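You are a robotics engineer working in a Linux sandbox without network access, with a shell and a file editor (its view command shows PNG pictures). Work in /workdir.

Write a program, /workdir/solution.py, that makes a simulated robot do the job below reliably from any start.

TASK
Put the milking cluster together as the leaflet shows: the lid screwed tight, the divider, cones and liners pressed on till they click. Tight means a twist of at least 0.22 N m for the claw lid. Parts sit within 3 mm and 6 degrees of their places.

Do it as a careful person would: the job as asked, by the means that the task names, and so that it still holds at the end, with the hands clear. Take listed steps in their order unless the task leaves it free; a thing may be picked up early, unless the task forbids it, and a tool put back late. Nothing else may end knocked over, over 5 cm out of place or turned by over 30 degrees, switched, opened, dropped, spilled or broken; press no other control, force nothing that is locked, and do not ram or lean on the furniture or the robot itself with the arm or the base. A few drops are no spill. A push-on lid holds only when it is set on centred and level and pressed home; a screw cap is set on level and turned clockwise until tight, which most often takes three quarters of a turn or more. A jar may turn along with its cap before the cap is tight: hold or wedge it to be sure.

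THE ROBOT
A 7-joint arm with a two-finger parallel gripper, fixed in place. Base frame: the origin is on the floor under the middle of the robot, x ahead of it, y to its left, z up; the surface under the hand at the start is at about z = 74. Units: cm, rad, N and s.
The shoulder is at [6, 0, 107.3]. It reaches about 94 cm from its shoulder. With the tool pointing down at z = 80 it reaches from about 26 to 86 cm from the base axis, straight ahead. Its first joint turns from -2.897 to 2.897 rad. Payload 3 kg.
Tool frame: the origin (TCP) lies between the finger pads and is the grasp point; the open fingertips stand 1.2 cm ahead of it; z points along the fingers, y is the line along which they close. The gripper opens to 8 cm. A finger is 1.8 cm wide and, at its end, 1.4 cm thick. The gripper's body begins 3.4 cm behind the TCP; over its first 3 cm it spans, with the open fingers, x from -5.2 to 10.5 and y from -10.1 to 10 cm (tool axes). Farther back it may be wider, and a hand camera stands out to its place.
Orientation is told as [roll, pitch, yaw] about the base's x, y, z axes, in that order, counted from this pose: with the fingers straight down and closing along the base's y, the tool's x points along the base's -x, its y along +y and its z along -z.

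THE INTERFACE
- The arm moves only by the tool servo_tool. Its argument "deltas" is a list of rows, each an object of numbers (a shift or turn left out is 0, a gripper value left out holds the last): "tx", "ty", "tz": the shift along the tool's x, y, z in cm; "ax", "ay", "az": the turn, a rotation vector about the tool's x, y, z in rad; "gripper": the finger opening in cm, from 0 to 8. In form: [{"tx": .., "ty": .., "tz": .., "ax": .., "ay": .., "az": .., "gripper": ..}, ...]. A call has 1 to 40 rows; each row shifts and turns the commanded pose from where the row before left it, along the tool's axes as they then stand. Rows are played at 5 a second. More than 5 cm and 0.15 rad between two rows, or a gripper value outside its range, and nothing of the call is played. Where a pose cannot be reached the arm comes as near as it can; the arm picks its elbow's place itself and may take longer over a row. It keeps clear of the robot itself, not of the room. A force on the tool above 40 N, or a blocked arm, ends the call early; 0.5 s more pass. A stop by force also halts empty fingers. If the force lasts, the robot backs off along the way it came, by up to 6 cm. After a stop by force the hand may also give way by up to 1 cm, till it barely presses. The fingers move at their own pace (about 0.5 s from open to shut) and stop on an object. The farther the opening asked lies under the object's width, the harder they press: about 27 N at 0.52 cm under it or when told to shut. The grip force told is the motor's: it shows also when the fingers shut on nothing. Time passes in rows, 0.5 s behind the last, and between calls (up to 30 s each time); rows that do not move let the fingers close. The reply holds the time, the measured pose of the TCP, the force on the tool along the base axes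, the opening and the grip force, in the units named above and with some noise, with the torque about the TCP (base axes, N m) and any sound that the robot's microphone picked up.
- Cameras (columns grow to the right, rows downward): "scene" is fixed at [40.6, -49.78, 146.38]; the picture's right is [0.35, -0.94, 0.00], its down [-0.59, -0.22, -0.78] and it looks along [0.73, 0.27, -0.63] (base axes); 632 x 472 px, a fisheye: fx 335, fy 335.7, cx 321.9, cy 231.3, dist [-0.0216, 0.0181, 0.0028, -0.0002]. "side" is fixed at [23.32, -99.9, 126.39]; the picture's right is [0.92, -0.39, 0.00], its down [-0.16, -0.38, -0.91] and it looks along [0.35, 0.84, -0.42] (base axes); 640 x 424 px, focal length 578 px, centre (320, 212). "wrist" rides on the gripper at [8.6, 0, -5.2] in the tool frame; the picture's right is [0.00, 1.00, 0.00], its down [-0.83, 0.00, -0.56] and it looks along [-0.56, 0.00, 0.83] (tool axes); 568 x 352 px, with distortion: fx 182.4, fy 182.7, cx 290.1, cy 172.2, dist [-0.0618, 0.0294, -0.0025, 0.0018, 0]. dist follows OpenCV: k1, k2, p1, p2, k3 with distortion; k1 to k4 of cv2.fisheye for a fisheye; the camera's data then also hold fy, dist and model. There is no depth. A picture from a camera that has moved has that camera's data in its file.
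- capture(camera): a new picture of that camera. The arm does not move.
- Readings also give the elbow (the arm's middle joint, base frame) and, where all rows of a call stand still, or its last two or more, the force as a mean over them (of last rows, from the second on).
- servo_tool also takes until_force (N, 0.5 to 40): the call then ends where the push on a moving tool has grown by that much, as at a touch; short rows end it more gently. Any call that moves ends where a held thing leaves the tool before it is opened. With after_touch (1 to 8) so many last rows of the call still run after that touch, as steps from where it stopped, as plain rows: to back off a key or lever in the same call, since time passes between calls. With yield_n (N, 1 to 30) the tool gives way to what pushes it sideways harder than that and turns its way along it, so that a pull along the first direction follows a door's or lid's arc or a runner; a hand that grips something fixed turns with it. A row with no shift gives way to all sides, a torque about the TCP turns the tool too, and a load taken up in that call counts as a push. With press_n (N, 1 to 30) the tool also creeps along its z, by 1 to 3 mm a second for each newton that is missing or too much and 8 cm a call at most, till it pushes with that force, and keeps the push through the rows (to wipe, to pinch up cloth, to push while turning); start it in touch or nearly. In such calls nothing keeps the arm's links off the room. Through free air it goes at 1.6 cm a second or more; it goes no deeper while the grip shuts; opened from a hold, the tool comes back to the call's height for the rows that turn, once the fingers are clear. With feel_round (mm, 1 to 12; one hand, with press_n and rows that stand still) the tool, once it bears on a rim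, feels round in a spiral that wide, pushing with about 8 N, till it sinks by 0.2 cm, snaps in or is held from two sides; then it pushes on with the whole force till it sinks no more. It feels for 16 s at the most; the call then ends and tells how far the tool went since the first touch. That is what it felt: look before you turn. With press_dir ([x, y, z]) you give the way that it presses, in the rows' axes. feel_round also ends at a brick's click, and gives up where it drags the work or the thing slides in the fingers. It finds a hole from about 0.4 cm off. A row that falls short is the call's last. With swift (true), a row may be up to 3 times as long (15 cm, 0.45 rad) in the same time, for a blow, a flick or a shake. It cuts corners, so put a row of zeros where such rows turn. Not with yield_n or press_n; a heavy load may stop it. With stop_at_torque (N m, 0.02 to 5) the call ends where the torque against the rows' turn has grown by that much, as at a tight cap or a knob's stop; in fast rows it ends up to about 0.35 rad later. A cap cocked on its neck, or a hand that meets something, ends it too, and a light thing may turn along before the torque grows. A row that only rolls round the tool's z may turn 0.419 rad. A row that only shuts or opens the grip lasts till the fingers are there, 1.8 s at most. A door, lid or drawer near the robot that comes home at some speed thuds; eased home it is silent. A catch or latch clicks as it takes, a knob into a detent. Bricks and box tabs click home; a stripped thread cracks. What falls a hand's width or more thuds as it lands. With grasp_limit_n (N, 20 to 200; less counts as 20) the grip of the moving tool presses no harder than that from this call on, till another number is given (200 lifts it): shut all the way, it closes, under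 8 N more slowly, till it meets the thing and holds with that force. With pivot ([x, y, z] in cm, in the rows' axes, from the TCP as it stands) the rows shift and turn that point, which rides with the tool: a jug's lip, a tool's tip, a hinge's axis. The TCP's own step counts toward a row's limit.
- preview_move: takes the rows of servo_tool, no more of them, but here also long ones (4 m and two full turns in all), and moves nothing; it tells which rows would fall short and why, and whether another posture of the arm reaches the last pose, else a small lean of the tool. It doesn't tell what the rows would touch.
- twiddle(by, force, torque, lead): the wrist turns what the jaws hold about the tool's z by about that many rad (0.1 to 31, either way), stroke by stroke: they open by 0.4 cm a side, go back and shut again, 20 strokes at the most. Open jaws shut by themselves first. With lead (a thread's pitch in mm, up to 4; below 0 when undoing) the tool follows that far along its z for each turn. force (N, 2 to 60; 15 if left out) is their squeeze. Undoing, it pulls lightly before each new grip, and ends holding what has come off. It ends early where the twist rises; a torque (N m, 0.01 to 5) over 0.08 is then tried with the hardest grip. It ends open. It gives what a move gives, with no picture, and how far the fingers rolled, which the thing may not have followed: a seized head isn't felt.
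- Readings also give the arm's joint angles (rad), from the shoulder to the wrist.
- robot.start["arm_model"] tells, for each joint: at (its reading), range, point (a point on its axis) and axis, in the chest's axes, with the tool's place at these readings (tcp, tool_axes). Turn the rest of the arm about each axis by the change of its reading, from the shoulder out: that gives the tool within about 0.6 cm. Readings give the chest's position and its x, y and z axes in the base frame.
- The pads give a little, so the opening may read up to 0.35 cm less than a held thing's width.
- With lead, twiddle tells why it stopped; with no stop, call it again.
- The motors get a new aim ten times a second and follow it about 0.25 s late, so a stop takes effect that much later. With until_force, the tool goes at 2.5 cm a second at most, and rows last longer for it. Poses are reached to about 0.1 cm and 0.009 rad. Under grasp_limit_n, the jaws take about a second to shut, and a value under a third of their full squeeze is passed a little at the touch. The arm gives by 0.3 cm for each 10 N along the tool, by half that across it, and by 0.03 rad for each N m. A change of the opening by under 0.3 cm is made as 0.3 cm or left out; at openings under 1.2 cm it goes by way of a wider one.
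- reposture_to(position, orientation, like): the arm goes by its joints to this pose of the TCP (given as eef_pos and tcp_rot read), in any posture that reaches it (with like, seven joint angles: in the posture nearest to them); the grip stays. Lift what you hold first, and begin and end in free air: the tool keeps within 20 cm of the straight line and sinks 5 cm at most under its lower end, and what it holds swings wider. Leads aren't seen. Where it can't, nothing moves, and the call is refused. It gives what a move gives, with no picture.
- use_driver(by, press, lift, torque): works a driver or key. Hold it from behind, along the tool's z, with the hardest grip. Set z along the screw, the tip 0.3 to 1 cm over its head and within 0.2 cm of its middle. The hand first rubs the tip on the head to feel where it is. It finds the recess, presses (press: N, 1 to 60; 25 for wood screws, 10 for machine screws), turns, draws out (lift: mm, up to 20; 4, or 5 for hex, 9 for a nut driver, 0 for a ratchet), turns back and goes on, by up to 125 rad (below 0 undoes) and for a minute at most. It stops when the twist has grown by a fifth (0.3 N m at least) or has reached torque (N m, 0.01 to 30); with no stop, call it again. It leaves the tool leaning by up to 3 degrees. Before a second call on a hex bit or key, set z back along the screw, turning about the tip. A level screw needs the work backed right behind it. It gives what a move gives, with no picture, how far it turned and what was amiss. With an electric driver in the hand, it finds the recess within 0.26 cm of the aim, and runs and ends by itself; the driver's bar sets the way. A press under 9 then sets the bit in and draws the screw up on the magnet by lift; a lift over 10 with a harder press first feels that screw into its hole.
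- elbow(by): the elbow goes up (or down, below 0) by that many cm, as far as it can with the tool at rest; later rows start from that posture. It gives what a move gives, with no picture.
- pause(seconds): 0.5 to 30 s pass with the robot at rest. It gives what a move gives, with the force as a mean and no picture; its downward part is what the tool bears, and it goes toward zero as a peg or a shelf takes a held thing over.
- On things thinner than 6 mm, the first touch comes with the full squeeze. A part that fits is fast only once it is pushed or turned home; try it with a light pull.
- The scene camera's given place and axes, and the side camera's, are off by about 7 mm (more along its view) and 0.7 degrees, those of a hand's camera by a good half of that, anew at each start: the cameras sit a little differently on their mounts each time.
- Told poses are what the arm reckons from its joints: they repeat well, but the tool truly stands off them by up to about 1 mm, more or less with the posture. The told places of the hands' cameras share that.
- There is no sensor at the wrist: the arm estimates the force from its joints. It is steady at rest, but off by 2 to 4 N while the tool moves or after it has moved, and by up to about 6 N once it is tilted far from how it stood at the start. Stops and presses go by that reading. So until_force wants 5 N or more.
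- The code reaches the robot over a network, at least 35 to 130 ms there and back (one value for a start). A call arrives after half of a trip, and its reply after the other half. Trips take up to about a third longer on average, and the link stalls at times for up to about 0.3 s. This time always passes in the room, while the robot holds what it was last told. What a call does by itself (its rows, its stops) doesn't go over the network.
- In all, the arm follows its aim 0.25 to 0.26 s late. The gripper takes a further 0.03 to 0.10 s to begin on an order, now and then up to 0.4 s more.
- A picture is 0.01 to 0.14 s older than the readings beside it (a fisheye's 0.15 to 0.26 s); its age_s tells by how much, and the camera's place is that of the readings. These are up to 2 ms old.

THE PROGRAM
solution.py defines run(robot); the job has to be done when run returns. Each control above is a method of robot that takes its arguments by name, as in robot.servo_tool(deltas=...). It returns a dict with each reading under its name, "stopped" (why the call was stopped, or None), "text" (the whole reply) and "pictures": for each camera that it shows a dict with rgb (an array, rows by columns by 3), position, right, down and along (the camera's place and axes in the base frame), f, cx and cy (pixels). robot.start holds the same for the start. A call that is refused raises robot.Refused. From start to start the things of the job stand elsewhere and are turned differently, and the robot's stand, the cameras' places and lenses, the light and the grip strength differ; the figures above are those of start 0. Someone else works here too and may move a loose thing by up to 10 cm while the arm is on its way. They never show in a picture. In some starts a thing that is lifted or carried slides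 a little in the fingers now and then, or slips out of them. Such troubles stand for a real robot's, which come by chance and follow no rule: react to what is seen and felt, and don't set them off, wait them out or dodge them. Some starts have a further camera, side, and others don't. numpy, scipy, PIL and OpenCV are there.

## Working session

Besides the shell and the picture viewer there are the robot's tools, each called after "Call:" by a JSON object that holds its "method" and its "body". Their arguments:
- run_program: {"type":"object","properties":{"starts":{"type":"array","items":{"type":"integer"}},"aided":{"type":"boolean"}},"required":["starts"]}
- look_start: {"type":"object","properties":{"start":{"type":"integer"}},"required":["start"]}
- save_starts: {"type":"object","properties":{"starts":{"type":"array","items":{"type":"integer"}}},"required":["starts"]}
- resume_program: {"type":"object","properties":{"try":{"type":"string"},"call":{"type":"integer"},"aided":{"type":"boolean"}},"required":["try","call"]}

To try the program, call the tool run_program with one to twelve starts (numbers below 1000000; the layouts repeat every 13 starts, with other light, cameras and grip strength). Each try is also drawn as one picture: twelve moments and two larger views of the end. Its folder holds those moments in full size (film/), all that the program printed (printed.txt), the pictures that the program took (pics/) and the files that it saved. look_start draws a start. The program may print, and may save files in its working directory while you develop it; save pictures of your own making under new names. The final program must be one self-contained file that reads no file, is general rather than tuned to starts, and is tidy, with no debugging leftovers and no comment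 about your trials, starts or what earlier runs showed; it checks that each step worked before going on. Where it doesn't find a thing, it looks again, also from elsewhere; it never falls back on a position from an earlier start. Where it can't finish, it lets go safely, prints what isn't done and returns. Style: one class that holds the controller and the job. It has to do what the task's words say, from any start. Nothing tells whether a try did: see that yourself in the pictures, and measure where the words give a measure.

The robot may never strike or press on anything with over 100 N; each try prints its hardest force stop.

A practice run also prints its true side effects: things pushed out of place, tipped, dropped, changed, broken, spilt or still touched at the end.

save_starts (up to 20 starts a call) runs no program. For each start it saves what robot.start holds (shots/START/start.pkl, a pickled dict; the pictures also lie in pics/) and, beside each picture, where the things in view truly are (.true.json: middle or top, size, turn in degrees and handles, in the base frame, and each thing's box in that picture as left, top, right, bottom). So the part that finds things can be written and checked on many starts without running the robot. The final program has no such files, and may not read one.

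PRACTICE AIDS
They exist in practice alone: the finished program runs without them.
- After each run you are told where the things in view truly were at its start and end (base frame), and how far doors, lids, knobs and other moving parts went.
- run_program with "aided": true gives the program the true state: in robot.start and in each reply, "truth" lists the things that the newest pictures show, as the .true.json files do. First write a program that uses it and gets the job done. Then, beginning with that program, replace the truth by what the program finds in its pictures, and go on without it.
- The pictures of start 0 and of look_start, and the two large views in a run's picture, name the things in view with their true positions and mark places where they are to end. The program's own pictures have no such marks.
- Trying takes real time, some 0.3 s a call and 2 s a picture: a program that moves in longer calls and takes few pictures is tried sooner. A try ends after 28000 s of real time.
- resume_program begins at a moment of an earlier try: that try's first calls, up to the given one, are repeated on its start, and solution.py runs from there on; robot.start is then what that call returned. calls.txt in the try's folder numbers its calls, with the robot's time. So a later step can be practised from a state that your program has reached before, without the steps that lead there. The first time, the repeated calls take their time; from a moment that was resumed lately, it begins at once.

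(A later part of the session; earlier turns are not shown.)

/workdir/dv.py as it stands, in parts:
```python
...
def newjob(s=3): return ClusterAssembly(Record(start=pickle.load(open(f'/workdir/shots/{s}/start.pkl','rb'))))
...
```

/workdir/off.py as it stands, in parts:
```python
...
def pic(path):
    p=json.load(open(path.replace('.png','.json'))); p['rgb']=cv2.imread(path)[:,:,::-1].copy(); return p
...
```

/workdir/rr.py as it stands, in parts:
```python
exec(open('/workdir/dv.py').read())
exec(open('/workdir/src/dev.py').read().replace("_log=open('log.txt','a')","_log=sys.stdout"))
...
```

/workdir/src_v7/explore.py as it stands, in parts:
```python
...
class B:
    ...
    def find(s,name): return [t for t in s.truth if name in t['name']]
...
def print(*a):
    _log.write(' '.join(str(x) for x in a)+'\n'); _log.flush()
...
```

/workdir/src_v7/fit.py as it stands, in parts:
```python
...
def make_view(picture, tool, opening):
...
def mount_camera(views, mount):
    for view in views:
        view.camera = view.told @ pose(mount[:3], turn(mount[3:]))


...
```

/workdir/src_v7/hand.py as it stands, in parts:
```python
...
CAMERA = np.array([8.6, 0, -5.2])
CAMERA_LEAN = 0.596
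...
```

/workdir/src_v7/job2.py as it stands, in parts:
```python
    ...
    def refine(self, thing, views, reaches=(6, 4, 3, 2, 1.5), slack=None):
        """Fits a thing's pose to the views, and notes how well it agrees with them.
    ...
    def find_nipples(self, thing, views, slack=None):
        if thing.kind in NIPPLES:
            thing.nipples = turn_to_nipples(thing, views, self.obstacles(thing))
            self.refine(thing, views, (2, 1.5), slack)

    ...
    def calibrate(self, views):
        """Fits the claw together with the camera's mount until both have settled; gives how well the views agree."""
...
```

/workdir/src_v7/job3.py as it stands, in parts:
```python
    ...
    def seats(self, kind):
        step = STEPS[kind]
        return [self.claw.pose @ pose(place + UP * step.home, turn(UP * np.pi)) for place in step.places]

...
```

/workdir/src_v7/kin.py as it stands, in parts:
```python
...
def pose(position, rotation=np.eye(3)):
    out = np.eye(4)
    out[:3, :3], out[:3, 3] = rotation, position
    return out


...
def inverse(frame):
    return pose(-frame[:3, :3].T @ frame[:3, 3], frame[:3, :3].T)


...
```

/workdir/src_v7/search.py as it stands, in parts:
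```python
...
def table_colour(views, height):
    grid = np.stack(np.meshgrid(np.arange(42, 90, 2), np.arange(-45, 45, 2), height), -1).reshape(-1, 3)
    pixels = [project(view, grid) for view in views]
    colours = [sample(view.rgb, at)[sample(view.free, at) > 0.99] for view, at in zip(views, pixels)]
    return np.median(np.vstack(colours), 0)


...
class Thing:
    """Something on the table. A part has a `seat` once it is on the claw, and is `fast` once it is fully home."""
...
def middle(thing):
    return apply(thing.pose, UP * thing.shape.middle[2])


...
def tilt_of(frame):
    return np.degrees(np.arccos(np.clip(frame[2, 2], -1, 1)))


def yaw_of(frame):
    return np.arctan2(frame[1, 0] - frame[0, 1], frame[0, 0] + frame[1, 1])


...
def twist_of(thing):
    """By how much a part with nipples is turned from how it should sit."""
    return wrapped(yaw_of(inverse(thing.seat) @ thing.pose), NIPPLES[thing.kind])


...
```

Call:
{"method": "resume_program", "body": {"try": "052_start163", "call": 1456}}

```text
start 163: the program ran to its end; ended at 2008 s after 1 calls; force stops 0; side effects: wj liner holder was pushed out of place; wj liner holder is still touched; picture: runs/053_start163/film.png
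truly, at the start (base frame, cm): valve ball middle [72.3, 51.1, 75.0], turned 48.0 degrees; claw seal middle [78.0, 40.0, 75.8], turned -90.0 degrees; teat cup shell middle [56.3, 0.1, 79.9], turned -15.0 degrees; teat cup shell middle [79.1, -6.6, 79.9], turned 115.0 degrees; teat cup shell middle [65.8, -8.9, 79.9], turned 160.0 degrees; teat cup shell middle [55.6, -47.3, 79.9], turned -86.0 degrees; claw lid middle [45.7, 9.5, 76.0], turned -91.0 degrees; air divider middle [80.1, 0.9, 75.1], turned 167.0 degrees; amber sight cone middle [79.8, 12.2, 76.1], turned 169.0 degrees; teat cup liner middle [85.2, -38.1, 76.1], turned 106.0 degrees; amber sight cone middle [55.1, 11.8, 76.1], turned -10.0 degrees; teat cup liner middle [56.6, -21.7, 76.1], turned -170.0 degrees; amber sight cone middle [56.7, 37.4, 76.1], turned 114.0 degrees; teat cup liner middle [54.2, -37.2, 76.1], turned -25.0 degrees; amber sight cone middle [61.3, 48.9, 76.1], turned 90.0 degrees; teat cup liner middle [69.7, -19.3, 76.4], turned -158.0 degrees
truly, at the end (base frame, cm): valve ball middle [67.1, 2.1, 77.2], turned -129.0 degrees; claw seal middle [67.0, 2.0, 78.7], turned -45.0 degrees; teat cup shell middle [60.0, 8.4, 86.4], turned -91.0 degrees; teat cup shell middle [72.9, 8.4, 86.4], turned -90.0 degrees; teat cup shell middle [72.9, -4.4, 86.4], turned -91.0 degrees; teat cup shell middle [60.0, -4.4, 86.4], turned -90.0 degrees; claw lid middle [67.0, 2.0, 80.9], turned 70.0 degrees; amber sight cone middle [73.4, -4.4, 80.2], turned -49.0 degrees; teat cup liner middle [60.6, -4.4, 90.2], turned -79.0 degrees; amber sight cone middle [73.4, 8.4, 80.2], turned 0.0 degrees; teat cup liner middle [73.4, -4.4, 90.2], turned 162.0 degrees; amber sight cone middle [60.6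, 8.4, 80.2], turned 99.0 degrees; teat cup liner middle [60.6, 8.4, 90.2], turned -121.0 degrees; amber sight cone middle [60.6, -4.4, 80.2], turned 26.0 degrees; teat cup liner middle [73.4, 8.4, 90.2], turned -149.0 degrees; liner holder middle [61.9, -28.8, 78.2], turned -88.0 degrees
```

```bash
cd /workdir && python - <<'E'
import glob,os
d='runs/052_start163'
pics=sorted(int(os.path.basename(n).split('_')[0]) for n in glob.glob(d+'/pics/*wrist.png'))
calls=[l.split() for l in open(d+'/calls.txt')]
caps=[int(c[0]) for c in calls if c[-1]=='capture']
print(len(pics),len(caps),pics[:4],caps[:4])
print(list(zip(pics[::-1],caps[::-1]))[:22])
E
cat src/kin.py src/hand.py | cut -c1-130
```

```text
165 164 [0, 3, 7, 10] [3, 6, 9, 12]
[(1538, 1474), (1533, 1469), (1529, 1465), (1510, 1446), (1506, 1442), (1501, 1437), (1498, 1434), (1491, 1428), (1487, 1424), (1483, 1420), (1477, 1414), (1473, 1410), (1468, 1405), (1459, 1396), (1456, 1393), (1450, 1387), (1444, 1381), (1441, 1378), (1436, 1373), (1430, 1367), (1423, 1360), (1419, 1356)]
from types import SimpleNamespace as Record

import cv2
import numpy as np
from scipy import ndimage
from scipy.spatial.transform import Rotation

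UP = np.array([0.0, 0.0, 1.0])
TOOL_DOWN = np.diag([-1.0, 1.0, -1.0])


def turn(vector):
    return Rotation.from_rotvec(vector).as_matrix()


def pose(position, rotation=np.eye(3)):
    out = np.eye(4)
    out[:3, :3], out[:3, 3] = rotation, position
    return out


def apply(frame, points):
    return np.asarray(points, float) @ frame[:3, :3].T + frame[:3, 3]


def inverse(frame):
    return pose(-frame[:3, :3].T @ frame[:3, 3], frame[:3, :3].T)


def unit(vector):
    return vector / (np.linalg.norm(vector, axis=-1, keepdims=True) + 1e-12)


def wrapped(angle, period=2 * np.pi):
    return (angle + period / 2) % period - period / 2


def forward(arm, joints):
    """Link frames (n, 8, 4, 4) for rows of joint angles; the last frame is the tool's."""
    joints = np.atleast_2d(joints)
    frames = np.empty((len(joints), 8, 4, 4))
    chain = np.eye(4)
    for i in range(7):
        angle = (joints[:, i] - arm.at[i])[:, None, None]
        cross = np.cross(np.eye(3), arm.axes[i])
        step = np.tile(np.eye(4), (len(joints), 1, 1))
        step[:, :3, :3] += np.sin(angle) * cross + (1 - np.cos(angle)) * cross @ cross
        step[:, :3, 3] = arm.points[i] - step[:, :3, :3] @ arm.points[i]
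        frames[:, i] = chain = chain @ step
    frames[:, 7] = chain @ arm.tool
    return frames


def solve_joints(arm, goals, seeds=None, rounds=40):
    """Damped least squares towards tool poses, with the elbow kept up; gives joints and who arrived."""
    joints = np.array(np.broadcast_to(natural_joints(arm, goals) if seeds is None else seeds, (len(goals), 7)))
    ease = np.array([1, 1, 0.25, 1, 1, 1, 1.0])
    centre = (arm.low[6] + arm.high[6]) / 2
    for count in range(rounds):
        frames = forward(arm, joints)
        tool = frames[:, 7]
        spin = Rotation.from_matrix(goals[:, :3, :3] @ tool[:, :3, :3].transpose(0, 2, 1)).as_rotvec()
        error = np.hstack([(goals[:, :3, 3] - tool[:, :3, 3]) / 30, spin])
        if np.abs(error).max(initial=0) < 1e-4:
            break
        axes = np.einsum('nkij,kj->nki', frames[:, :7, :3, :3], arm.axes)
        points = np.einsum('nkij,kj->nki', frames[:, :7, :3, :3], arm.points) + frames[:, :7, :3, 3]
        jacobian = np.concatenate([np.cross(axes, tool[:, None, :3, 3] - points) / 30, axes], 2)
        jacobian = (jacobian * ease[:, None]).transpose(0, 2, 1)
        gram = jacobian @ jacobian.transpose(0, 2, 1) + 1e-3 * np.eye(6)
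        step = ease * np.einsum('nik,ni->nk', jacobian, np.linalg.solve(gram, error[..., None])[..., 0])
        joints += step * np.minimum(1, 0.5 / (np.abs(step).max(1, keepdims=True) + 1e-9))
        roll = wrapped(joints[:, 6] - centre) + centre
        joints = np.clip(joints, arm.low, arm.high)
        if seeds is None and count < rounds / 2:
            joints[:, 6] = roll
    return joints, (np.abs(error).max(1) < 2e-3) & (np.abs(joints[:, 6] - centre) <= arm.high[6] - centre + 1e-6)


def make_arm(start):
    model, chest = start['arm_model'], np.array(start['chest position'])
    limits = np.array(model['range'])
    low, high = limits[:, 0] + 0.15, limits[:, 1] - 0.15
    low[3] = 0.56
    tool = Rotation.from_matrix(np.array(model['tool_axes']).T).as_matrix()
    return Record(at=np.array(model['at']), axes=unit(np.array(model['axis'])), low=low, high=high,
                  points=np.array(model['point']) + chest, tool=pose(np.array(model['tcp']) + chest, tool))


def natural_joints(arm, goals):
    """Elbow-up first guesses for tool poses."""
    wrist = goals[:, :3, 3] - 20 * goals[:, :3, 2] - arm.points[0]
    bearing = np.arctan2(wrist[:, 1], wrist[:, 0])
    yaw = np.arctan2(goals[:, 1, 1] - goals[:, 0, 0], goals[:, 0, 1] + goals[:, 1, 0]) - np.pi / 2
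    joints = np.tile([0, 0.6, 0, 1.8, 0, 0.8, 0], (len(goals), 1))
    joints[:, 0], joints[:, 6] = bearing, bearing - yaw
    return joints


# ---------------------------------------------------------------- the hand

CAMERA = np.array([8.6, 0, -5.2])
CAMERA_LEAN = 0.596
FINGERTIP = 1.2
HOVER = 8
FOREARM_SHARES = np.array([0.4, 0.6, 0.8, 1, 0.65, 0.82, 1])[:, None]
FOREARM_ASIDE = np.array([0, 0, 0, 0, 6, 8, 8.5])[:, None]
FOREARM_RADII = np.array([6.5, 6.5, 6.2, 6, 4.5, 4.5, 5.2])


def leaning(yaw, lean=0.0):
    """The tool pointing down, turned by yaw and leaning by lean away from its camera."""
    return turn(UP * yaw) @ turn((0, -lean, 0)) @ TOOL_DOWN


def viewpoint(point, azimuth, tilt, away):
    """The tool pose from which the camera looks at a point, tilted from straight down towards the azimuth."""
    along = np.array([np.sin(tilt) * np.cos(azimuth), np.sin(tilt) * np.sin(azimuth), -np.cos(tilt)])
    rotation = leaning(azimuth, tilt - CAMERA_LEAN)
    return pose(point - away * along - rotation @ CAMERA, rotation)


def hand_balls(opening):
    """Balls (x, y, z, radius) in the tool frame that cover fingers, body, camera and wrist."""
    balls = [(0, y, z, 2.5) for y in np.linspace(-7.9, 7.9, 7) for z in (-5.5, -7.6)]
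    balls += [(8.7, 0, -5.5, 2.5), (6.2, 0, -6.8, 1.4), (4, 0, -8, 1.4), (0, 7, -13, 2.8)]
    balls += [(0, 0, z, 5) for z in range(-12, -30, -4)]
    gap = opening / 2
    for side in (-1, 1):
        balls += [(0, side * 9, -4.6, 1.6), (-4, side, -5.4, 1.8), (-4, side, -7.2, 1.8),
                  (0, side * (gap + 1.1), -1.6, 1), (0, side * (gap + 1.5), -2.8, 1.3)]
        balls += [(x, side * (gap + y), 0.9, 0.3) for x in (-0.6, 0.6) for y in (0.3, 1.1)]
        balls += [(x, side * (gap + 0.7), z, 0.7) for x in (-0.25, 0.25) for z in (0.4, -0.6)]
    return np.array(balls)


def forearm_balls(arm, frames):
    """Centres of the balls along the forearm and over the motor beside the wrist, for rows of link frames."""
    elbow, wrist = (frames[:, k, None, :3, :3] @ arm.points[k] + frames[:, k, None, :3, 3] for k in (3, 5))
    return elbow + FOREARM_SHARES * (wrist - elbow) + FOREARM_ASIDE * (frames[:, 5, None, :3, :3] @ arm.axes[5])


def carried(frames, points):
    """Points, fixed in each of many frames, as an (n, m, 3) array."""
    return points @ frames[:, :3, :3].transpose(0, 2, 1) + frames[:, None, :3, 3]


def gaps(points, things, limit=10):
    """Distance from each point to the nearest of the things, up to a limit."""
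    nearest = np.full(points.shape[:-1], float(limit))
    for thing in things:
        local = apply(inverse(thing.pose), points)
        near = ((local > thing.shape.low - limit) & (local < thing.shape.high + limit)).all(-1)
        nearest[near] = np.minimum(nearest[near], distance(thing.shape, local[near]))
    return nearest


def rack_gap(where, thing):
    """The least gap between a thing and the space that the rack takes up in a pose."""
    space = block((-4.4, -16.5, -5), (4.4, 16.5, 8.7))
    return piece_distance(space, apply(inverse(where) @ thing.pose, thing.shape.points)).min()


def rack_sweeps(rack, goal, thing):
    """Whether the rack runs into a thing on its straight way to a goal."""
    way = [pose(share * (goal - rack.pose)[:3, 3]) @ rack.pose for share in np.linspace(0.15, 1, 8)]
    return min(rack_gap(where, thing) for where in way) < min(0.5, rack_gap(rack.pose, thing) - 0.7)


# Grips of each kind: height of the grip point, its distance from the axis, the width there, how far it lies
# ahead of the TCP, by how many degrees the jaws are twisted from square, and a cost. From ROUGH on, a grip
# only serves to bring the thing to a handier place. A SHALLOW grip has to be soft, or it squeezes the thing out.
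ROUGH, SHALLOW = 2, 1.9
GRIPS = {'ball': [(1.0, 0, 2.0, 0.4, 0, 0), (1.0, 0, 2.0, 0.7, 0, 0.5)],
         'seal': [(0.2, side * 2.75, 0.4, depth, 0, cost) for side in (-1, 1) for depth, cost in ((0.75, 0), (1.1, 1))]
         + [(0.2, 0, 0.4, 2.75, 90, 2)],
         'lid': [(1.0, 0, 6.0, 0.4, 0, 0), (1.1, 0, 6.0, 0.8, 0, 0.6)],
         'divider': [(1.7, 0, 2.6, 0.7, 0, 0), (2.0, 0, 2.6, 0.8, 0, 1), (1.1, 0, 2.6, 0.4, 0, 2)],
         'cone': [(3.5, 0, 2.74, 0.42, 0, 0), (3.6, 0, 2.74, 0.7, 0, 0.5),
                  (2.35, 0, 3.6, 0.3, 0, 2), (0.8, 0, 2.3, 0.42, 0, 2), (2.15, 0, 4.3, 0.6, 90, 4)],
         'shell': [(10.3, 0, 4.28, 0, 0, 0), (10.6, 0, 4.28, 0.6, 0, 0.5), (6.8, 0, 4.28, 0, 0, 2),
                   (6.8, 0, 4.28, 0.8, 0, 3.2), (1.4, 0, 3.72, 0, 0, 3), (1.4, 0, 3.72, 0.7, 0, 4)],
         'liner': [(8.3, 0, 5.4, 0, 0, 0), (8.3, 0, 5.4, 0.7, 0, 0.4),
                   (8.3, 0, 5.2, SHALLOW, 0, 4.5), (4.4, 0, 2.8, 0.6, 0, 2), (1.6, 0, 2.6, 0.3, 0, 6)]
         + [(8.3, 0, 5.9, depth, twist, 1.8 + 1.3 * depth) for twist in (-35, -18, 18, 35) for depth in (0.5, 1.6)]
         + [(8.35, 0, 2.7 + abs(twist - 90) / 20, 3.15, twist, 3 + abs(twist - 90) / 20) for twist in (75, 90, 105)]}


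def grasps_of(thing, exact):
    """Ways to take a thing with the fingers pointing more or less down.

    `hold` is the tool's pose in the thing's frame; a round thing's frame is taken to be turned to suit the grasp."""
    most = STEPS[thing.kind].lean if exact else 176
    angles = np.array([(yaw, lean) for yaw in range(0, 360, 10) for lean in range(-most, most + 1, 8)])
    spins, leans = (Rotation.from_euler('ZY', angles * keep, degrees=True).as_matrix() for keep in ((1, 0), (0, -1)))
    grasps = []
    for height, offset, width, depth, twist, cost in GRIPS[thing.kind]:
        for (yaw, lean), spin, leant in zip(angles, spins, leans) if cost < ROUGH or not exact else ():
            square = twist < 60 or abs(abs(lean) - 90) < (20 if depth > 2 else 5)
            if square and thing.pose[2, :3] @ spin @ leant[:, 2] > 0.5:
                over_flange = 0.015 * abs(lean) * (thing.kind == 'cone' and abs(lean) < 30 and cost < ROUGH)
                rotation = leant @ TOOL_DOWN @ turn(UP * np.radians(twist))
                hold = backed(pose((0, offset, height + over_flange), rotation), depth)
                unseen = {'shell': np.cos(np.radians(yaw)) > -0.5, 'liner': lean < 0}.get(thing.kind, 0)
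                grasps.append(Record(tool=thing.pose @ pose(0, spin) @ hold, width=width, depth=depth,
                                     hold=pose(0, spin) @ hold if thing.kind in NIPPLES else hold,
                                     cost=cost + 0.8 * exact * unseen))
    return grasps


def tipped(tools):
    """Tool poses raised a little and leaning well over towards the robot."""
    tools = raised(tools, 1.5)
    tools[..., :3, :3] = turn((0, -0.8, 0)) @ tools[..., :3, :3]
    return tools


def alike(tool, other):
    return np.linalg.norm((tool - other) * (1, 1, 1, 0.2)) < 0.8


def spun(frame, count):
    """A frame in so many even turns about its own axis."""
    return np.array([frame @ pose(0, turn(UP * 2 * np.pi * k / count)) for k in range(count)])


def straight_down(frame):
    """Tool poses that point down a frame's axis, in all turns about it."""
    return spun(frame, 24) @ pose(0, TOOL_DOWN)


def backed(tools, length):
    """Tool poses drawn back along their own axis."""
    return tools @ pose(-length * UP)


def raised(frames, height):
    return pose(height * UP) @ frames
```

```bash
cd /workdir && cp final_v7.py solution.py && cat build.sh src/resume.py src/dev.py dv.py | cut -c1-220; cat src/parts.py | cut -c1-125; ls -d runs/*start126 runs/*start165
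```

```text
#!/bin/sh
cd /workdir; cat src/kin.py src/shapes.py src/fit.py src/parts.py src/search.py src/hand.py src/job*.py "$@" > solution.py
def run(robot):
    st=pickle.load(open('/workdir/shots/3/start.pkl','rb')); robot.start['arm_model']=st['arm_model']
    if 'chest position' not in robot.start: robot.start['chest position']=st['chest position']
    j=Logged(Spy(robot)); _J[0]=j; undump(j,'/workdir/runs/042_start118/state0932.pkl' if robot.start['time_s']<1800 else '/workdir/runs/042_start123/state1387.pkl'); j.unsettled=True; _N[:]=[0,0]
    try: j.run()
    except Exception: print(traceback.format_exc())
_adv=Logged.advance
def advance(s):
    if _N[0]>420: return False
    return _adv(s)
Logged.advance=advance

import pickle, time, traceback
_log=open('log.txt','a'); _J=[None]; _N=[0,0]
def print(*a):
    _log.write(('%4d c%d p%d '%(_J[0].reply['time_s'],_N[0],_N[1]) if _J[0] else '')+' '.join(str(x) for x in a)+'\n'); _log.flush()
np.set_printoptions(precision=2,suppress=True,linewidth=200)
def say(t): return '%s %s t%.0f y%.0f e%.2f c%.2f m%.2f'%(t.kind,middle(t).round(2),tilt_of(t.pose),np.degrees(yaw_of(t.pose)),t.edges,t.tint,t.merit)+(' n%.0f'%t.nipples if t.kind in NIPPLES else '')
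def sayg(g): return 'w%.1f d%.1f lean%.0f tilt%.0f'%(g.width,g.depth,np.degrees(np.arctan2(np.hypot(*g.hold[:2,2]),-g.hold[2,2]))*(1 if g.hold[2,0]<=0 else -1),np.degrees(np.arccos(min(1,-g.tool[2,2]))))
def _near(j,t):
    T=[q for q in getattr(j.robot,'last_truth',None) or [] if q['name'].endswith(t.kind)]
    return min(T,key=lambda q:np.linalg.norm(np.array(q['centre'])-middle(t)),default=None)
def true_pose(j,t):
    q=_near(j,t)
    if not q: return ''
    c=apply(t.pose,t.shape.middle if t.kind=='shell' else UP*t.shape.middle[2])
    return '| true-est %s tilt %d yaw %d'%((np.array(q['centre'])-c).round(2),q['tilt'],q['yaw'])
def true_hold(j): return true_pose(j,j.held) if j.held else ''
def brief(j): o=j.reply; return 'p %s F %s g %s/%s %s %s'%(o['eef_pos'],o['wrist_force'],o['opening'],o['finger_force'],(o['stopped'] or '')[:70],o.get('heard',''))
def goto(j,T):
    q,ok=solve_joints(j.arm,T[None]); assert ok[0],'no ik'; j.travel(T,q[0])
class Spy:
    def __init__(s,r): s.r=r; s.start=r.start; s.Refused=r.Refused; s.last_truth=None
    def __getattr__(s,n):
        def call(**k):
            _N[0]+=1; o=getattr(s.r,n)(**k); _N[1]+=n=='capture'
            if 'truth' in o: s.last_truth=o['truth']
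            if n=='capture' and _J[0]:
                j=_J[0]; pickle.dump(dict(p=_N[1],truth=o.get('truth'),opening=j.opening,tool=j.tool,in_hand=j.in_hand,width=j.width,held=j.held and j.held.kind),open('shots.pkl','ab'))
            if o.get('heard') not in (None,'snap'): print('  HEARD',o['heard'])
            if 'limit' in (o.get('stopped') or ''): print('  STOP',n,o['stopped'].split('limit')[1][:9],o['eef_pos'],[f.name for f in traceback.extract_stack()][-7:-3])
            for key in o:
                if 'reach' in key: print('  REACH',str(o[key])[:120])
            return o
        return call
def dump(j,f):
    pickle.dump(dict(things=[{k:v for k,v in vars(t).items() if k!='shape'} for t in j.things],mount=j.mount,table_colour=j.table_colour,extent=j.extent,rack_home=j.rack_home,N=list(_N)),open(f,'wb'))
def undump(j,f):
    d=pickle.load(open(f,'rb')); j.things=[]
    for v in d.pop('things'): t=Thing(v['kind'],j.shapes[v['kind']],v['pose']); vars(t).update(v); j.things.append(t)
    _N[:]=d.pop('N'); vars(j).update(d); j.claw=j.things[0]; j.furniture=[Thing('conveyor',j.shapes['conveyor'],j.claw.pose)]; return j
class Logged(ClusterAssembly):
    def advance(s):
        dump(s,'state%04d.pkl'%_N[0]); return ClusterAssembly.advance(s)
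def run(robot):
    if 'arm_model' not in robot.start: robot.start['arm_model']=None
    j=Logged(Spy(robot)); _J[0]=j
    try: j.run()
    except Exception: print(traceback.format_exc())
exec(open('/workdir/off.py').read())
exec(open('/workdir/src/hand.py').read()); exec(''.join(l for f in sorted(glob.glob('/workdir/src/job*.py')) for l in open(f) if 'claw = Thing' not in l or '# dbg' not in l))
def newjob(s=3): return ClusterAssembly(Record(start=pickle.load(open(f'/workdir/shots/{s}/start.pkl','rb'))))
def save(j,f): pickle.dump(([{k:v for k,v in vars(t).items() if k!='shape'} for t in j.things],j.mount,j.table_colour,j.table),open(f,'wb'))
def load(j,f):
    T,j.mount,j.table_colour,j.table=pickle.load(open(f,'rb')); j.things=[Record(shape=j.shapes[t['kind']],**t) for t in T]; return j
def vs_truth(t,TR):
    c=apply(t.pose,t.shape.middle if t.kind=='shell' else UP*t.shape.middle[2]); Q=[q for q in TR if t.kind==q['name'].split()[-1]]
    if not Q: return '(%.1f %.1f %.0f)'%(*c[:2],np.degrees(yaw_of(t.pose)))
    q=min(Q,key=lambda q:np.linalg.norm(c-q['centre'])); o='e%.1f t%.0f/%d'%(np.linalg.norm(c-q['centre']),tilt_of(t.pose),q['tilt'])
    if t.kind in NIPPLES: o+=' y%.0f n%.0f'%(np.degrees(wrapped(yaw_of(t.pose)-np.radians(q['yaw']-90),NIPPLES[t.kind])),t.nipples)
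    return o
COL={'claw':(120,90,60),'rack':(160,160,160),'leaflet':(200,200,120),'board':(230,230,230),'shell':(90,160,90),'liner':(0,0,0),'lid':(255,120,0),'cone':(0,170,255),'seal':(0,0,255),'ball':(0,90,255),'divider':(120,0,120)
def topmap(j,box=(45,100,-62,10),k=7,tag='',balls=None):
    im=np.full((int((box[1]-box[0])*k),int((box[3]-box[2])*k),3),(170,205,225),np.uint8); px=lambda p:np.c_[(box[3]-p[:,1])*k,(box[1]-p[:,0])*k].astype(int)
    for r in (80,85,90): cv2.circle(im,tuple(px(np.array([[6.,0]]))[0].tolist()),int(r*k),(140,170,190),1)
    for t in j.things:
        for q in px(apply(t.pose,t.shape.points)): cv2.circle(im,tuple(q.tolist()),1,COL[t.kind],-1)
    if balls is not None:
        for q,r in zip(px(balls),balls[:,3]): cv2.circle(im,tuple(q.tolist()),int(r*k),(0,0,200),1)
    cv2.putText(im,tag,(4,18),0,.7,(0,0,255),2); cv2.rectangle(im,(0,0),im.shape[1::-1],(0,0,0),2); return im


# ---------------------------------------------------------------- the parts

SPIGOTS = [np.array([x, y, 0]) * 6.4 for x, y in ((1, 1), (1, -1), (-1, 1), (-1, -1))]
DIAGONALS = [unit(spigot) for spigot in SPIGOTS]
LINER = [(0, 0), (0.85, 0), (1.27, 1), (1.41, 5.8), (1.8, 6.1), (1.8, 7), (2.7, 7), (2.7, 9.3), (2.33, 9.7),
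         (1.05, 9.7), (1.05, 7), (0, 7)]


def claw_pieces():
    pieces = [block((-8.8, -8.8, 0), (8.8, 8.8, 0.45)),
              turned([(0, 0.45), (2.2, 0.45), (2.2, 2.3), (2.85, 3.3), (2.85, 4.5), (2.47, 4.5), (2.47, 5.5),
                      (2.22, 5.5), (2.22, 3.3), (1.2, 2.2), (0, 2.2)], facets=32),
              rod((-2.5, 0, 1.67), (-8, 0, 1.67), 0.65)]
    pieces += [turned([(0, 3.55), (1.28, 3.55), (1.28, 4.05), (0.6, 4.05), (0.6, 5.5), (0.5, 5.6), (0, 5.6)],
                      pose(spigot)) for spigot in SPIGOTS]
    hose = ((2.3, 3.0), (5.5, 1.2), (8.0, 1.2), (9.05, 2.2), (9.05, 3.5))
    for way in DIAGONALS:
        path = [way * r + UP * z for r, z in hose]
        pieces += [rod(start, end, 0.65) for start, end in zip(path, path[1:])]
    return pieces


def cone_part(width):
    """Which part of a cone is this wide: -1 for its foot, 1 for its top, 0 for neither."""
    return int(2.48 < width < 2.8) - int(2.1 < width < 2.43)


def make_shapes():
    arc = np.linspace(0, np.pi, 9)
    shapes = {
        'ball': [turned(np.c_[np.sin(arc).round(6), 1 - np.cos(arc)], facets=16)],
        'seal': [turned([(2.55, 0), (2.95, 0), (2.95, 0.4), (2.55, 0.4)], facets=32)],
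        'lid': [turned([(0, 1.8), (2.6, 1.8), (2.6, 0), (3, 0), (3, 1.8), (2.2, 2.7), (0.9, 3.05), (0.48, 3.05),
                        (0.48, 4), (0, 4)])],
        'divider': [turned([(0, 0), (1.3, 0), (1.3, 2.2), (0, 2.2)])]
        + [rod(way * 1.2 + UP * 0.75, way * 2.2 + UP * 0.75, 0.27) for way in DIAGONALS],
        'cone': [turned([(0.6, 0), (1.15, 0), (1.15, 2.22), (1.8, 2.22), (1.8, 2.5), (1.37, 2.5), (1.37, 4.3),
                         (0.6, 4.3)])],
        'shell': [turned([(1.5, 0), (1.86, 0), (1.86, 2.3), (2.14, 2.6), (2.14, 11.8), (1.81, 11.8), (1.81, 2.6),
                          (1.5, 2.3)]), rod((2.0, 0, 4.48), (3.06, 0, 3.68), 0.32)],
        'liner': [turned(LINER)]}
    shapes = {kind: make_shape(pieces) for kind, pieces in shapes.items()}
    shapes['claw'] = make_shape(claw_pieces(), drawn=7)
    shapes['board'] = make_shape(
        [block((-4.9, -13.9, 0), (4.9, 13.9, 0.8)),
         turned([(0.6, 0.8), (1, 0.8), (1, 1.1), (0.6, 1.1)], pose((0, 1.43, 0)))]
        + [block((-3.45, y - 0.3, 0.8), (3.45, y + 0.3, 1.6)) for y in (7.16, 10.76)], spacing=1)
    shapes['rack'] = make_shape(
        [block((-3.45, -16.5, 7.55), (3.45, 16.5, 7.95)), block((-4.4, -16.5, 0), (4.4, 16.5, 0.35))]
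        + [block((-3.45, y, 0.35), (3.45, y + 0.35, 7.55)) for y in (-16.5, 16.15)]
        + [turned([(0, 7.6), (1.85, 7.6), (1.85, 7.96), (0, 7.96)], pose((0, 8.46 * k, 0)), 12)
           for k in (-1.5, -0.5, 0.5, 1.5)], spacing=1)
    sheet = pose((-9.6, 0, 0.3), turn((0, 0.51, 0)))
    shapes['leaflet'] = make_shape(
        [block((0, -21, 0), (0.25, 21, 30), sheet), block((-9.5, -21, 0), (9.6, 21, 0.25)),
         block((0, -20.6, 0.6), (2.6, 20.6, 29.6), sheet)], spacing=1.5, cell=0.4, drawn=2)
    shapes['conveyor'] = make_shape([block((-45, 62.5, -10), (22, 100, 12.3))], spacing=3, cell=1)  # from the claw
    return shapes


# For each kind: how many there are, its colour, into how many headings a full turn is cut, and the ways it
# may rest as (tilt in degrees, height of the cross-section by which it is recognised).
KINDS = {kind: Record(count=count, colour=colour, headings=headings, rests=rests)
         for kind, count, colour, headings, rests in (
             ('claw', 1, 'slate', 72, [(0, 0.3)]),
             ('rack', 1, None, 72, [(0, 7.8)]),
             ('leaflet', 1, 'pale', 72, [(0, 0.15)]),
             ('board', 1, 'pale', 72, [(0, 0.6)]),
             ('shell', 4, 'dark', 1, [(0, 11.6), (-90, 2.1), (180, 11.6)]),
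             ('liner', 4, 'dark', 1, [(77, 1.9), (0, 8.8), (180, 1.5)]),
             ('lid', 1, 'blue', 1, [(0, 1.5), (146, 2.5)]),
             ('cone', 4, 'amber', 1, [(0, 2.8), (75, 1.6), (105, 1.7), (180, 1.5)]),
             ('seal', 1, 'red', 1, [(0, 0.2), (100, 5.4)]),
             ('ball', 1, 'orange', 1, [(0, 1.0)]),
             ('divider', 1, 'dark', 1, [(0, 1.6), (180, 0.8), (109, 1.5), (56, 1.5)]))}
FIXTURES = ('claw', 'rack', 'leaflet', 'board')
NIPPLES = {'shell': 2 * np.pi, 'divider': np.pi / 2}
FELT_HOME = ('lid', 'divider', 'cone', 'liner')
SHELVES = (0.45, 0.8, 1.6)

# The leaflet's steps in their order. Each has its places on the claw and the height of the part's foot there; above
# that, the heights at which it meets its mate and at which the hand lets go; and how many degrees the hand may lean.
STEPS = {kind: Record(places=SPIGOTS if KINDS[kind].count == 4 else [np.zeros(3)],
                      home=home, entry=entry, let_go=let_go, lean=lean)
         for kind, home, entry, let_go, lean in (
             ('ball', 2.2, 3.3, 3.3, 40),
             ('seal', 4.5, 1.0, 1.35, 48),
             ('lid', 4.9, 0.6, 0, 0),
             ('divider', 7.9, 1.0, 0, 16),
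             ('cone', 4.0, 1.6, 0, 16),
             ('shell', 6.5, 1.8, 0, 24),
             ('liner', 11.3, 7.0, 3.2, 96))}
runs/045_start126
runs/052_start165
```

```bash
cd /workdir && cat > dvchk.py <<'E'
exec(open('/workdir/dv.py').read())
say=lambda t:''
d=sys.argv[1]
pics=sorted(glob.glob(d+'/pics/*wrist.png'),key=lambda n:int(os.path.basename(n).split('_')[0]))
num=[int(os.path.basename(n).split('_')[0]) for n in pics]
j=newjob()
c,s=np.cos(CAMERA_LEAN),np.sin(CAMERA_LEAN)
inT=pose(CAMERA,np.array([[0,1,0],[-c,0,-s],[-s,0,c]]).T)
def view(p,op=8):
    P=pic(pics[p]); cam=pose(P['position'],Rotation.from_matrix(np.array([P['right'],P['down'],P['along']]).T).as_matrix())
    v=make_view(P,cam@inverse(inT),op); mount_camera([v],j.mount); return v
V=[view(p) for p in range(1,19)]
j.table_colour=table_colour(V,74); j.find('claw',V[:14],IN_REACH,least=.25); j.claw=j.things[0]; j.calibrate(V); print(middle(j.claw),np.degrees(yaw_of(j.claw.pose)))
seat=j.seats('divider')[0]
for ks in ([1200,1242,1261],[1441,1450,1456,1459,1468]):
    W=[view(num.index(k)) for k in ks]
    t=Thing('divider',j.shapes['divider'],seat,seat)
    j.refine(t,W,WIDE,LOOSE); j.find_nipples(t,W,LOOSE)
    print(ks,middle(t).round(2),'tilt %.1f twist %.1f nipples %.0f edges %.2f'%(tilt_of(t.pose),np.degrees(twist_of(t)),t.nipples,t.edges))
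E
timeout 500 python dvchk.py runs/052_start163 2>&1 | tail -5 | cut -c1-200; grep -n -i -E "trouble|divider" runs/045_start126/printed.txt | head -24 | cut -c1-210
```

```text
  found 
[67.04  1.99 76.8 ] -0.051406843438171396
[1200, 1242, 1261] [67.03  2.03 82.85] tilt 0.9 twist 2.7 nipples 98 edges 0.84
[1441, 1450, 1456, 1459, 1468] [67.07  1.99 82.95] tilt 5.0 twist -0.2 nipples 155 edges 0.80
```

```bash
cd /workdir; ls runs/045_start126 | head -8; grep -E "TROUBLE|divider" runs/045_start126/log.txt | head -22 | cut -c1-190; grep -E "found (leaflet|board|claw)" runs/045_start126/log.txt | cut -c1-150; grep -n -E "twiddle" runs/052_start165/calls.txt; awk '$1>=215 && $1<=300 {printf "%s:%s ", $1, substr($4,1,3)}' runs/052_start165/calls.txt; cat src/tail.py; sed -n 1,30p src/search.py | cut -c1-140; grep -n "def in_sight" -A6 src/*.py; grep -n "class Thing" -A14 src/*.py | cut -c1-150
```

```text
calls.txt
film
film.png
log.txt
pics
printed.txt
shots.pkl
solution.py
  93 c69 p18   found divider [87.77 34.5  75.1 ] t0 y63 e0.80 c0.80 m1.22 n158
 469 c302 p42 plan divider [87.75 34.51 75.1 ] t0 y64 e0.80 c0.80 m1.22 n158 spare cost 5.8 w2.6 d0.8 lean-40 tilt40 []
 477 c308 p43   track divider [87.76 34.43 75.1 ] t0 y59 e0.88 c0.97 m1.22 n158 shift 0.08 turn -5.2 
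 484 c314 p44   track divider [87.61 34.64 75.1 ] t0 y59 e0.05 c0.00 m1.22 n158 shift 0.26 turn -0.0 
 484 c314 p44 TROUBLE the divider is not where it was [87.76 34.43 75.1 ] p [85.06, 34.46, 79.24] F [2.9, -1.5, 0.7] g 4.56/0.0   
 505 c331 p47   forget divider [88.47 34.69 75.1 ] t0 y53 e0.00 c0.00 m1.22 n158
 505 c331 p47   on seat? divider [67.14  7.25 83.71] t11 y-180 e0.24 c0.00 m0.00 n0
 505 c331 p47   found divider [86.97 41.42 75.1 ] t0 y-28 e0.62 c0.69 m1.01 n96
 534 c342 p49   confirm divider [86.92 41.38 75.1 ] t0 y-28 e0.77 c0.94 m1.15 n57  [(0, 1.15), (0, 1.15), (180, 0.94), (98, 0.33), (56, 0.28)]
 534 c342 p49 TROUBLE no divider can be taken [86.92 41.38 75.1 ] p [80.5, 35.07, 91.05] F [1.1, -1.1, 1.0] g 7.96/0.1   
 563 c364 p54   confirm divider [86.92 41.37 75.1 ] t0 y-28 e0.82 c0.92 m1.15 n49  [(0, 1.15), (0, 1.14), (180, 0.69), (109, 0.39), (56, 0.3)]
 563 c364 p54 TROUBLE no divider can be taken [86.92 41.37 75.1 ] p [80.46, 35.05, 91.02] F [1.9, -1.2, -0.8] g 7.96/0.1   
 578 c374 p57   on seat? divider [67.05  7.09 83.5 ] t0 y180 e0.00 c0.00 m0.00 n0
 669 c436 p74   on seat? divider [67.36  7.43 84.09] t22 y169 e0.21 c0.09 m0.00 n0
 669 c436 p74   found divider [ 59.94 -24.93  75.79] t56 y-1 e0.67 c0.90 m0.78 n9
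 669 c436 p74   confirm divider [ 59.94 -24.93  75.79] t56 y-1 e0.67 c0.90 m0.00 n9  []
 669 c436 p74   found divider [ 73.67 -46.61  75.1 ] t0 y27 e0.68 c0.94 m0.67 n3
 712 c446 p76   confirm divider [ 73.82 -46.39  75.1 ] t0 y11 e0.74 c0.98 m0.71 n-5  [(21, 0.65), (0, 0.71), (180, 0.68), (109, 0.54), (56, 0.58)]
 712 c446 p76 plan divider [ 73.82 -46.39  75.1 ] t0 y11 e0.74 c0.98 m0.71 n-5 seat cost 1.1 w2.6 d0.7 lean-8 tilt8 ['shell']
 776 c487 p81 plan divider [ 73.82 -46.39  75.1 ] t0 y11 e0.74 c0.98 m0.71 n-5 seat cost 0.8 w2.6 d0.7 lean-8 tilt8 []
 785 c494 p82   track divider [ 73.82 -46.39  75.1 ] t0 y11 e0.00 c0.00 m0.71 n-5 shift 0.00 turn 0.0 
 785 c494 p82 TROUBLE the divider is not where it was [ 73.82 -46.39  75.1 ] p [73.01, -45.42, 84.31] F [0.8, -0.8, 0.7] g 4.61/0.0   
  51 c46 p14   found claw [67.09  7.05 76.8 ] t0 y-0 e0.46 c0.46 m0.73
  51 c46 p14   found leaflet [95.51  7.11 87.02] t0 y-0 e0.55 c0.55 m0.80
  51 c46 p14   found board [78.05 36.1  74.8 ] t0 y0 e0.65 c0.65 m1.15
325:325 495.9 s twiddle
215:ser 216:ser 217:pau 218:ser 219:ser 220:ser 221:ser 222:ser 223:ser 224:ser 225:ser 226:pau 227:cap 228:rep 229:rep 230:rep 231:rep 232:pau 233:cap 234:rep 235:rep 236:rep 237:rep 238:rep 239:rep 240:rep 241:pau 242:cap 243:ser 244:rep 245:ser 246:ser 247:ser 248:ser 249:pau 250:ser 251:ser 252:ser 253:ser 254:ser 255:ser 256:ser 257:ser 258:ser 259:ser 260:ser 261:pau 262:cap 263:rep 264:rep 265:rep 266:rep 267:rep 268:rep 269:rep 270:pau 271:cap 272:rep 273:rep 274:rep 275:rep 276:rep 277:rep 278:rep 279:pau 280:cap 281:ser 282:rep 283:rep 284:rep 285:pau 286:cap 287:ser 288:ser 289:ser 290:ser 291:pau 292:cap 293:ser 294:ser 295:ser 296:ser 297:ser 298:ser 299:ser 300:ser 

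def run(robot):
    ClusterAssembly(robot).run()


# ---------------------------------------------------------------- finding things

# How far a fit may shift and turn a thing, and over how many pixels it looks for edges, round by round.
FLAT = np.array([1, 1, 1e-4, 1e-5, 1e-5, 0.3])
LOOSE = np.array([1, 1, 1, 0.3, 0.3, 0.3])
ROUND = np.array([1, 1, 1, 1e-5, 1e-5, 1e-5])
LEVEL = np.array([1, 1, 1e-4, 1e-5, 1e-5, 1e-5])
WIDE = (8, 6, 4, 3, 2, 1.5)
WIDER = (10, 6, 4, 3, 2, 1.5)
IN_REACH = (30, 108, -76, 76)


def table_colour(views, height):
    grid = np.stack(np.meshgrid(np.arange(42, 90, 2), np.arange(-45, 45, 2), height), -1).reshape(-1, 3)
    pixels = [project(view, grid) for view in views]
    colours = [sample(view.rgb, at)[sample(view.free, at) > 0.99] for view, at in zip(views, pixels)]
    return np.median(np.vstack(colours), 0)


def colour_share(rgb, colour, table):
    """How well each pixel has the named colour, judged against the table top's."""
    tones = np.log((rgb + 12) / (table + 12))
    light, red, blue = tones[..., 1], tones[..., 0] - tones[..., 1], tones[..., 2] - tones[..., 1]
    cool = blue - red
    margins = {'amber': (-0.3 - blue, 0.06 - red - 0.6 * blue),
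               'orange': (-0.2 - blue, red + 0.6 * blue + 0.05),
               'red': (red + 0.45 * blue - 0.1, blue + 0.15),
               'blue': (cool - 0.66,),
src/search.py:153:def in_sight(thing):
src/search.py-154-    """Whether a thing that was expected in a close view is there, in spite of shade and glare."""
src/search.py-155-    return thing.edges > (0.2 if thing.kind == 'divider' or thing.tint > 0.5 else 0.38) and thing.tint > 0.12
src/search.py-156-
src/search.py-157-
src/search.py-158-def sits_on(thing, seat):
src/search.py-159-    """Whether a part is over its seat and about level, however high."""
src/search.py:97:class Thing:
src/search.py-98-    """Something on the table. A part has a `seat` once it is on the claw, and is `fast` once it is fully home."""
src/search.py-99-
src/search.py-100-    def __init__(self, kind, shape, where, seat=None):
src/search.py-101-        self.kind, self.shape, self.pose, self.seat, self.fast = kind, shape, where, seat, False
src/search.py-102-        self.slack, self.doubtful, self.checked = LOOSE, False, False
src/search.py-103-        self.edges = self.tint = self.belief = self.merit = self.nipples = 0.0
src/search.py-104-        self.moves = self.failures = self.presses = self.looks = 0
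src/search.py-105-
src/search.py-106-
src/search.py-107-def middle(thing):
src/search.py-108-    return apply(thing.pose, UP * thing.shape.middle[2])
src/search.py-109-
src/search.py-110-
src/search.py-111-def flipped(thing):
```

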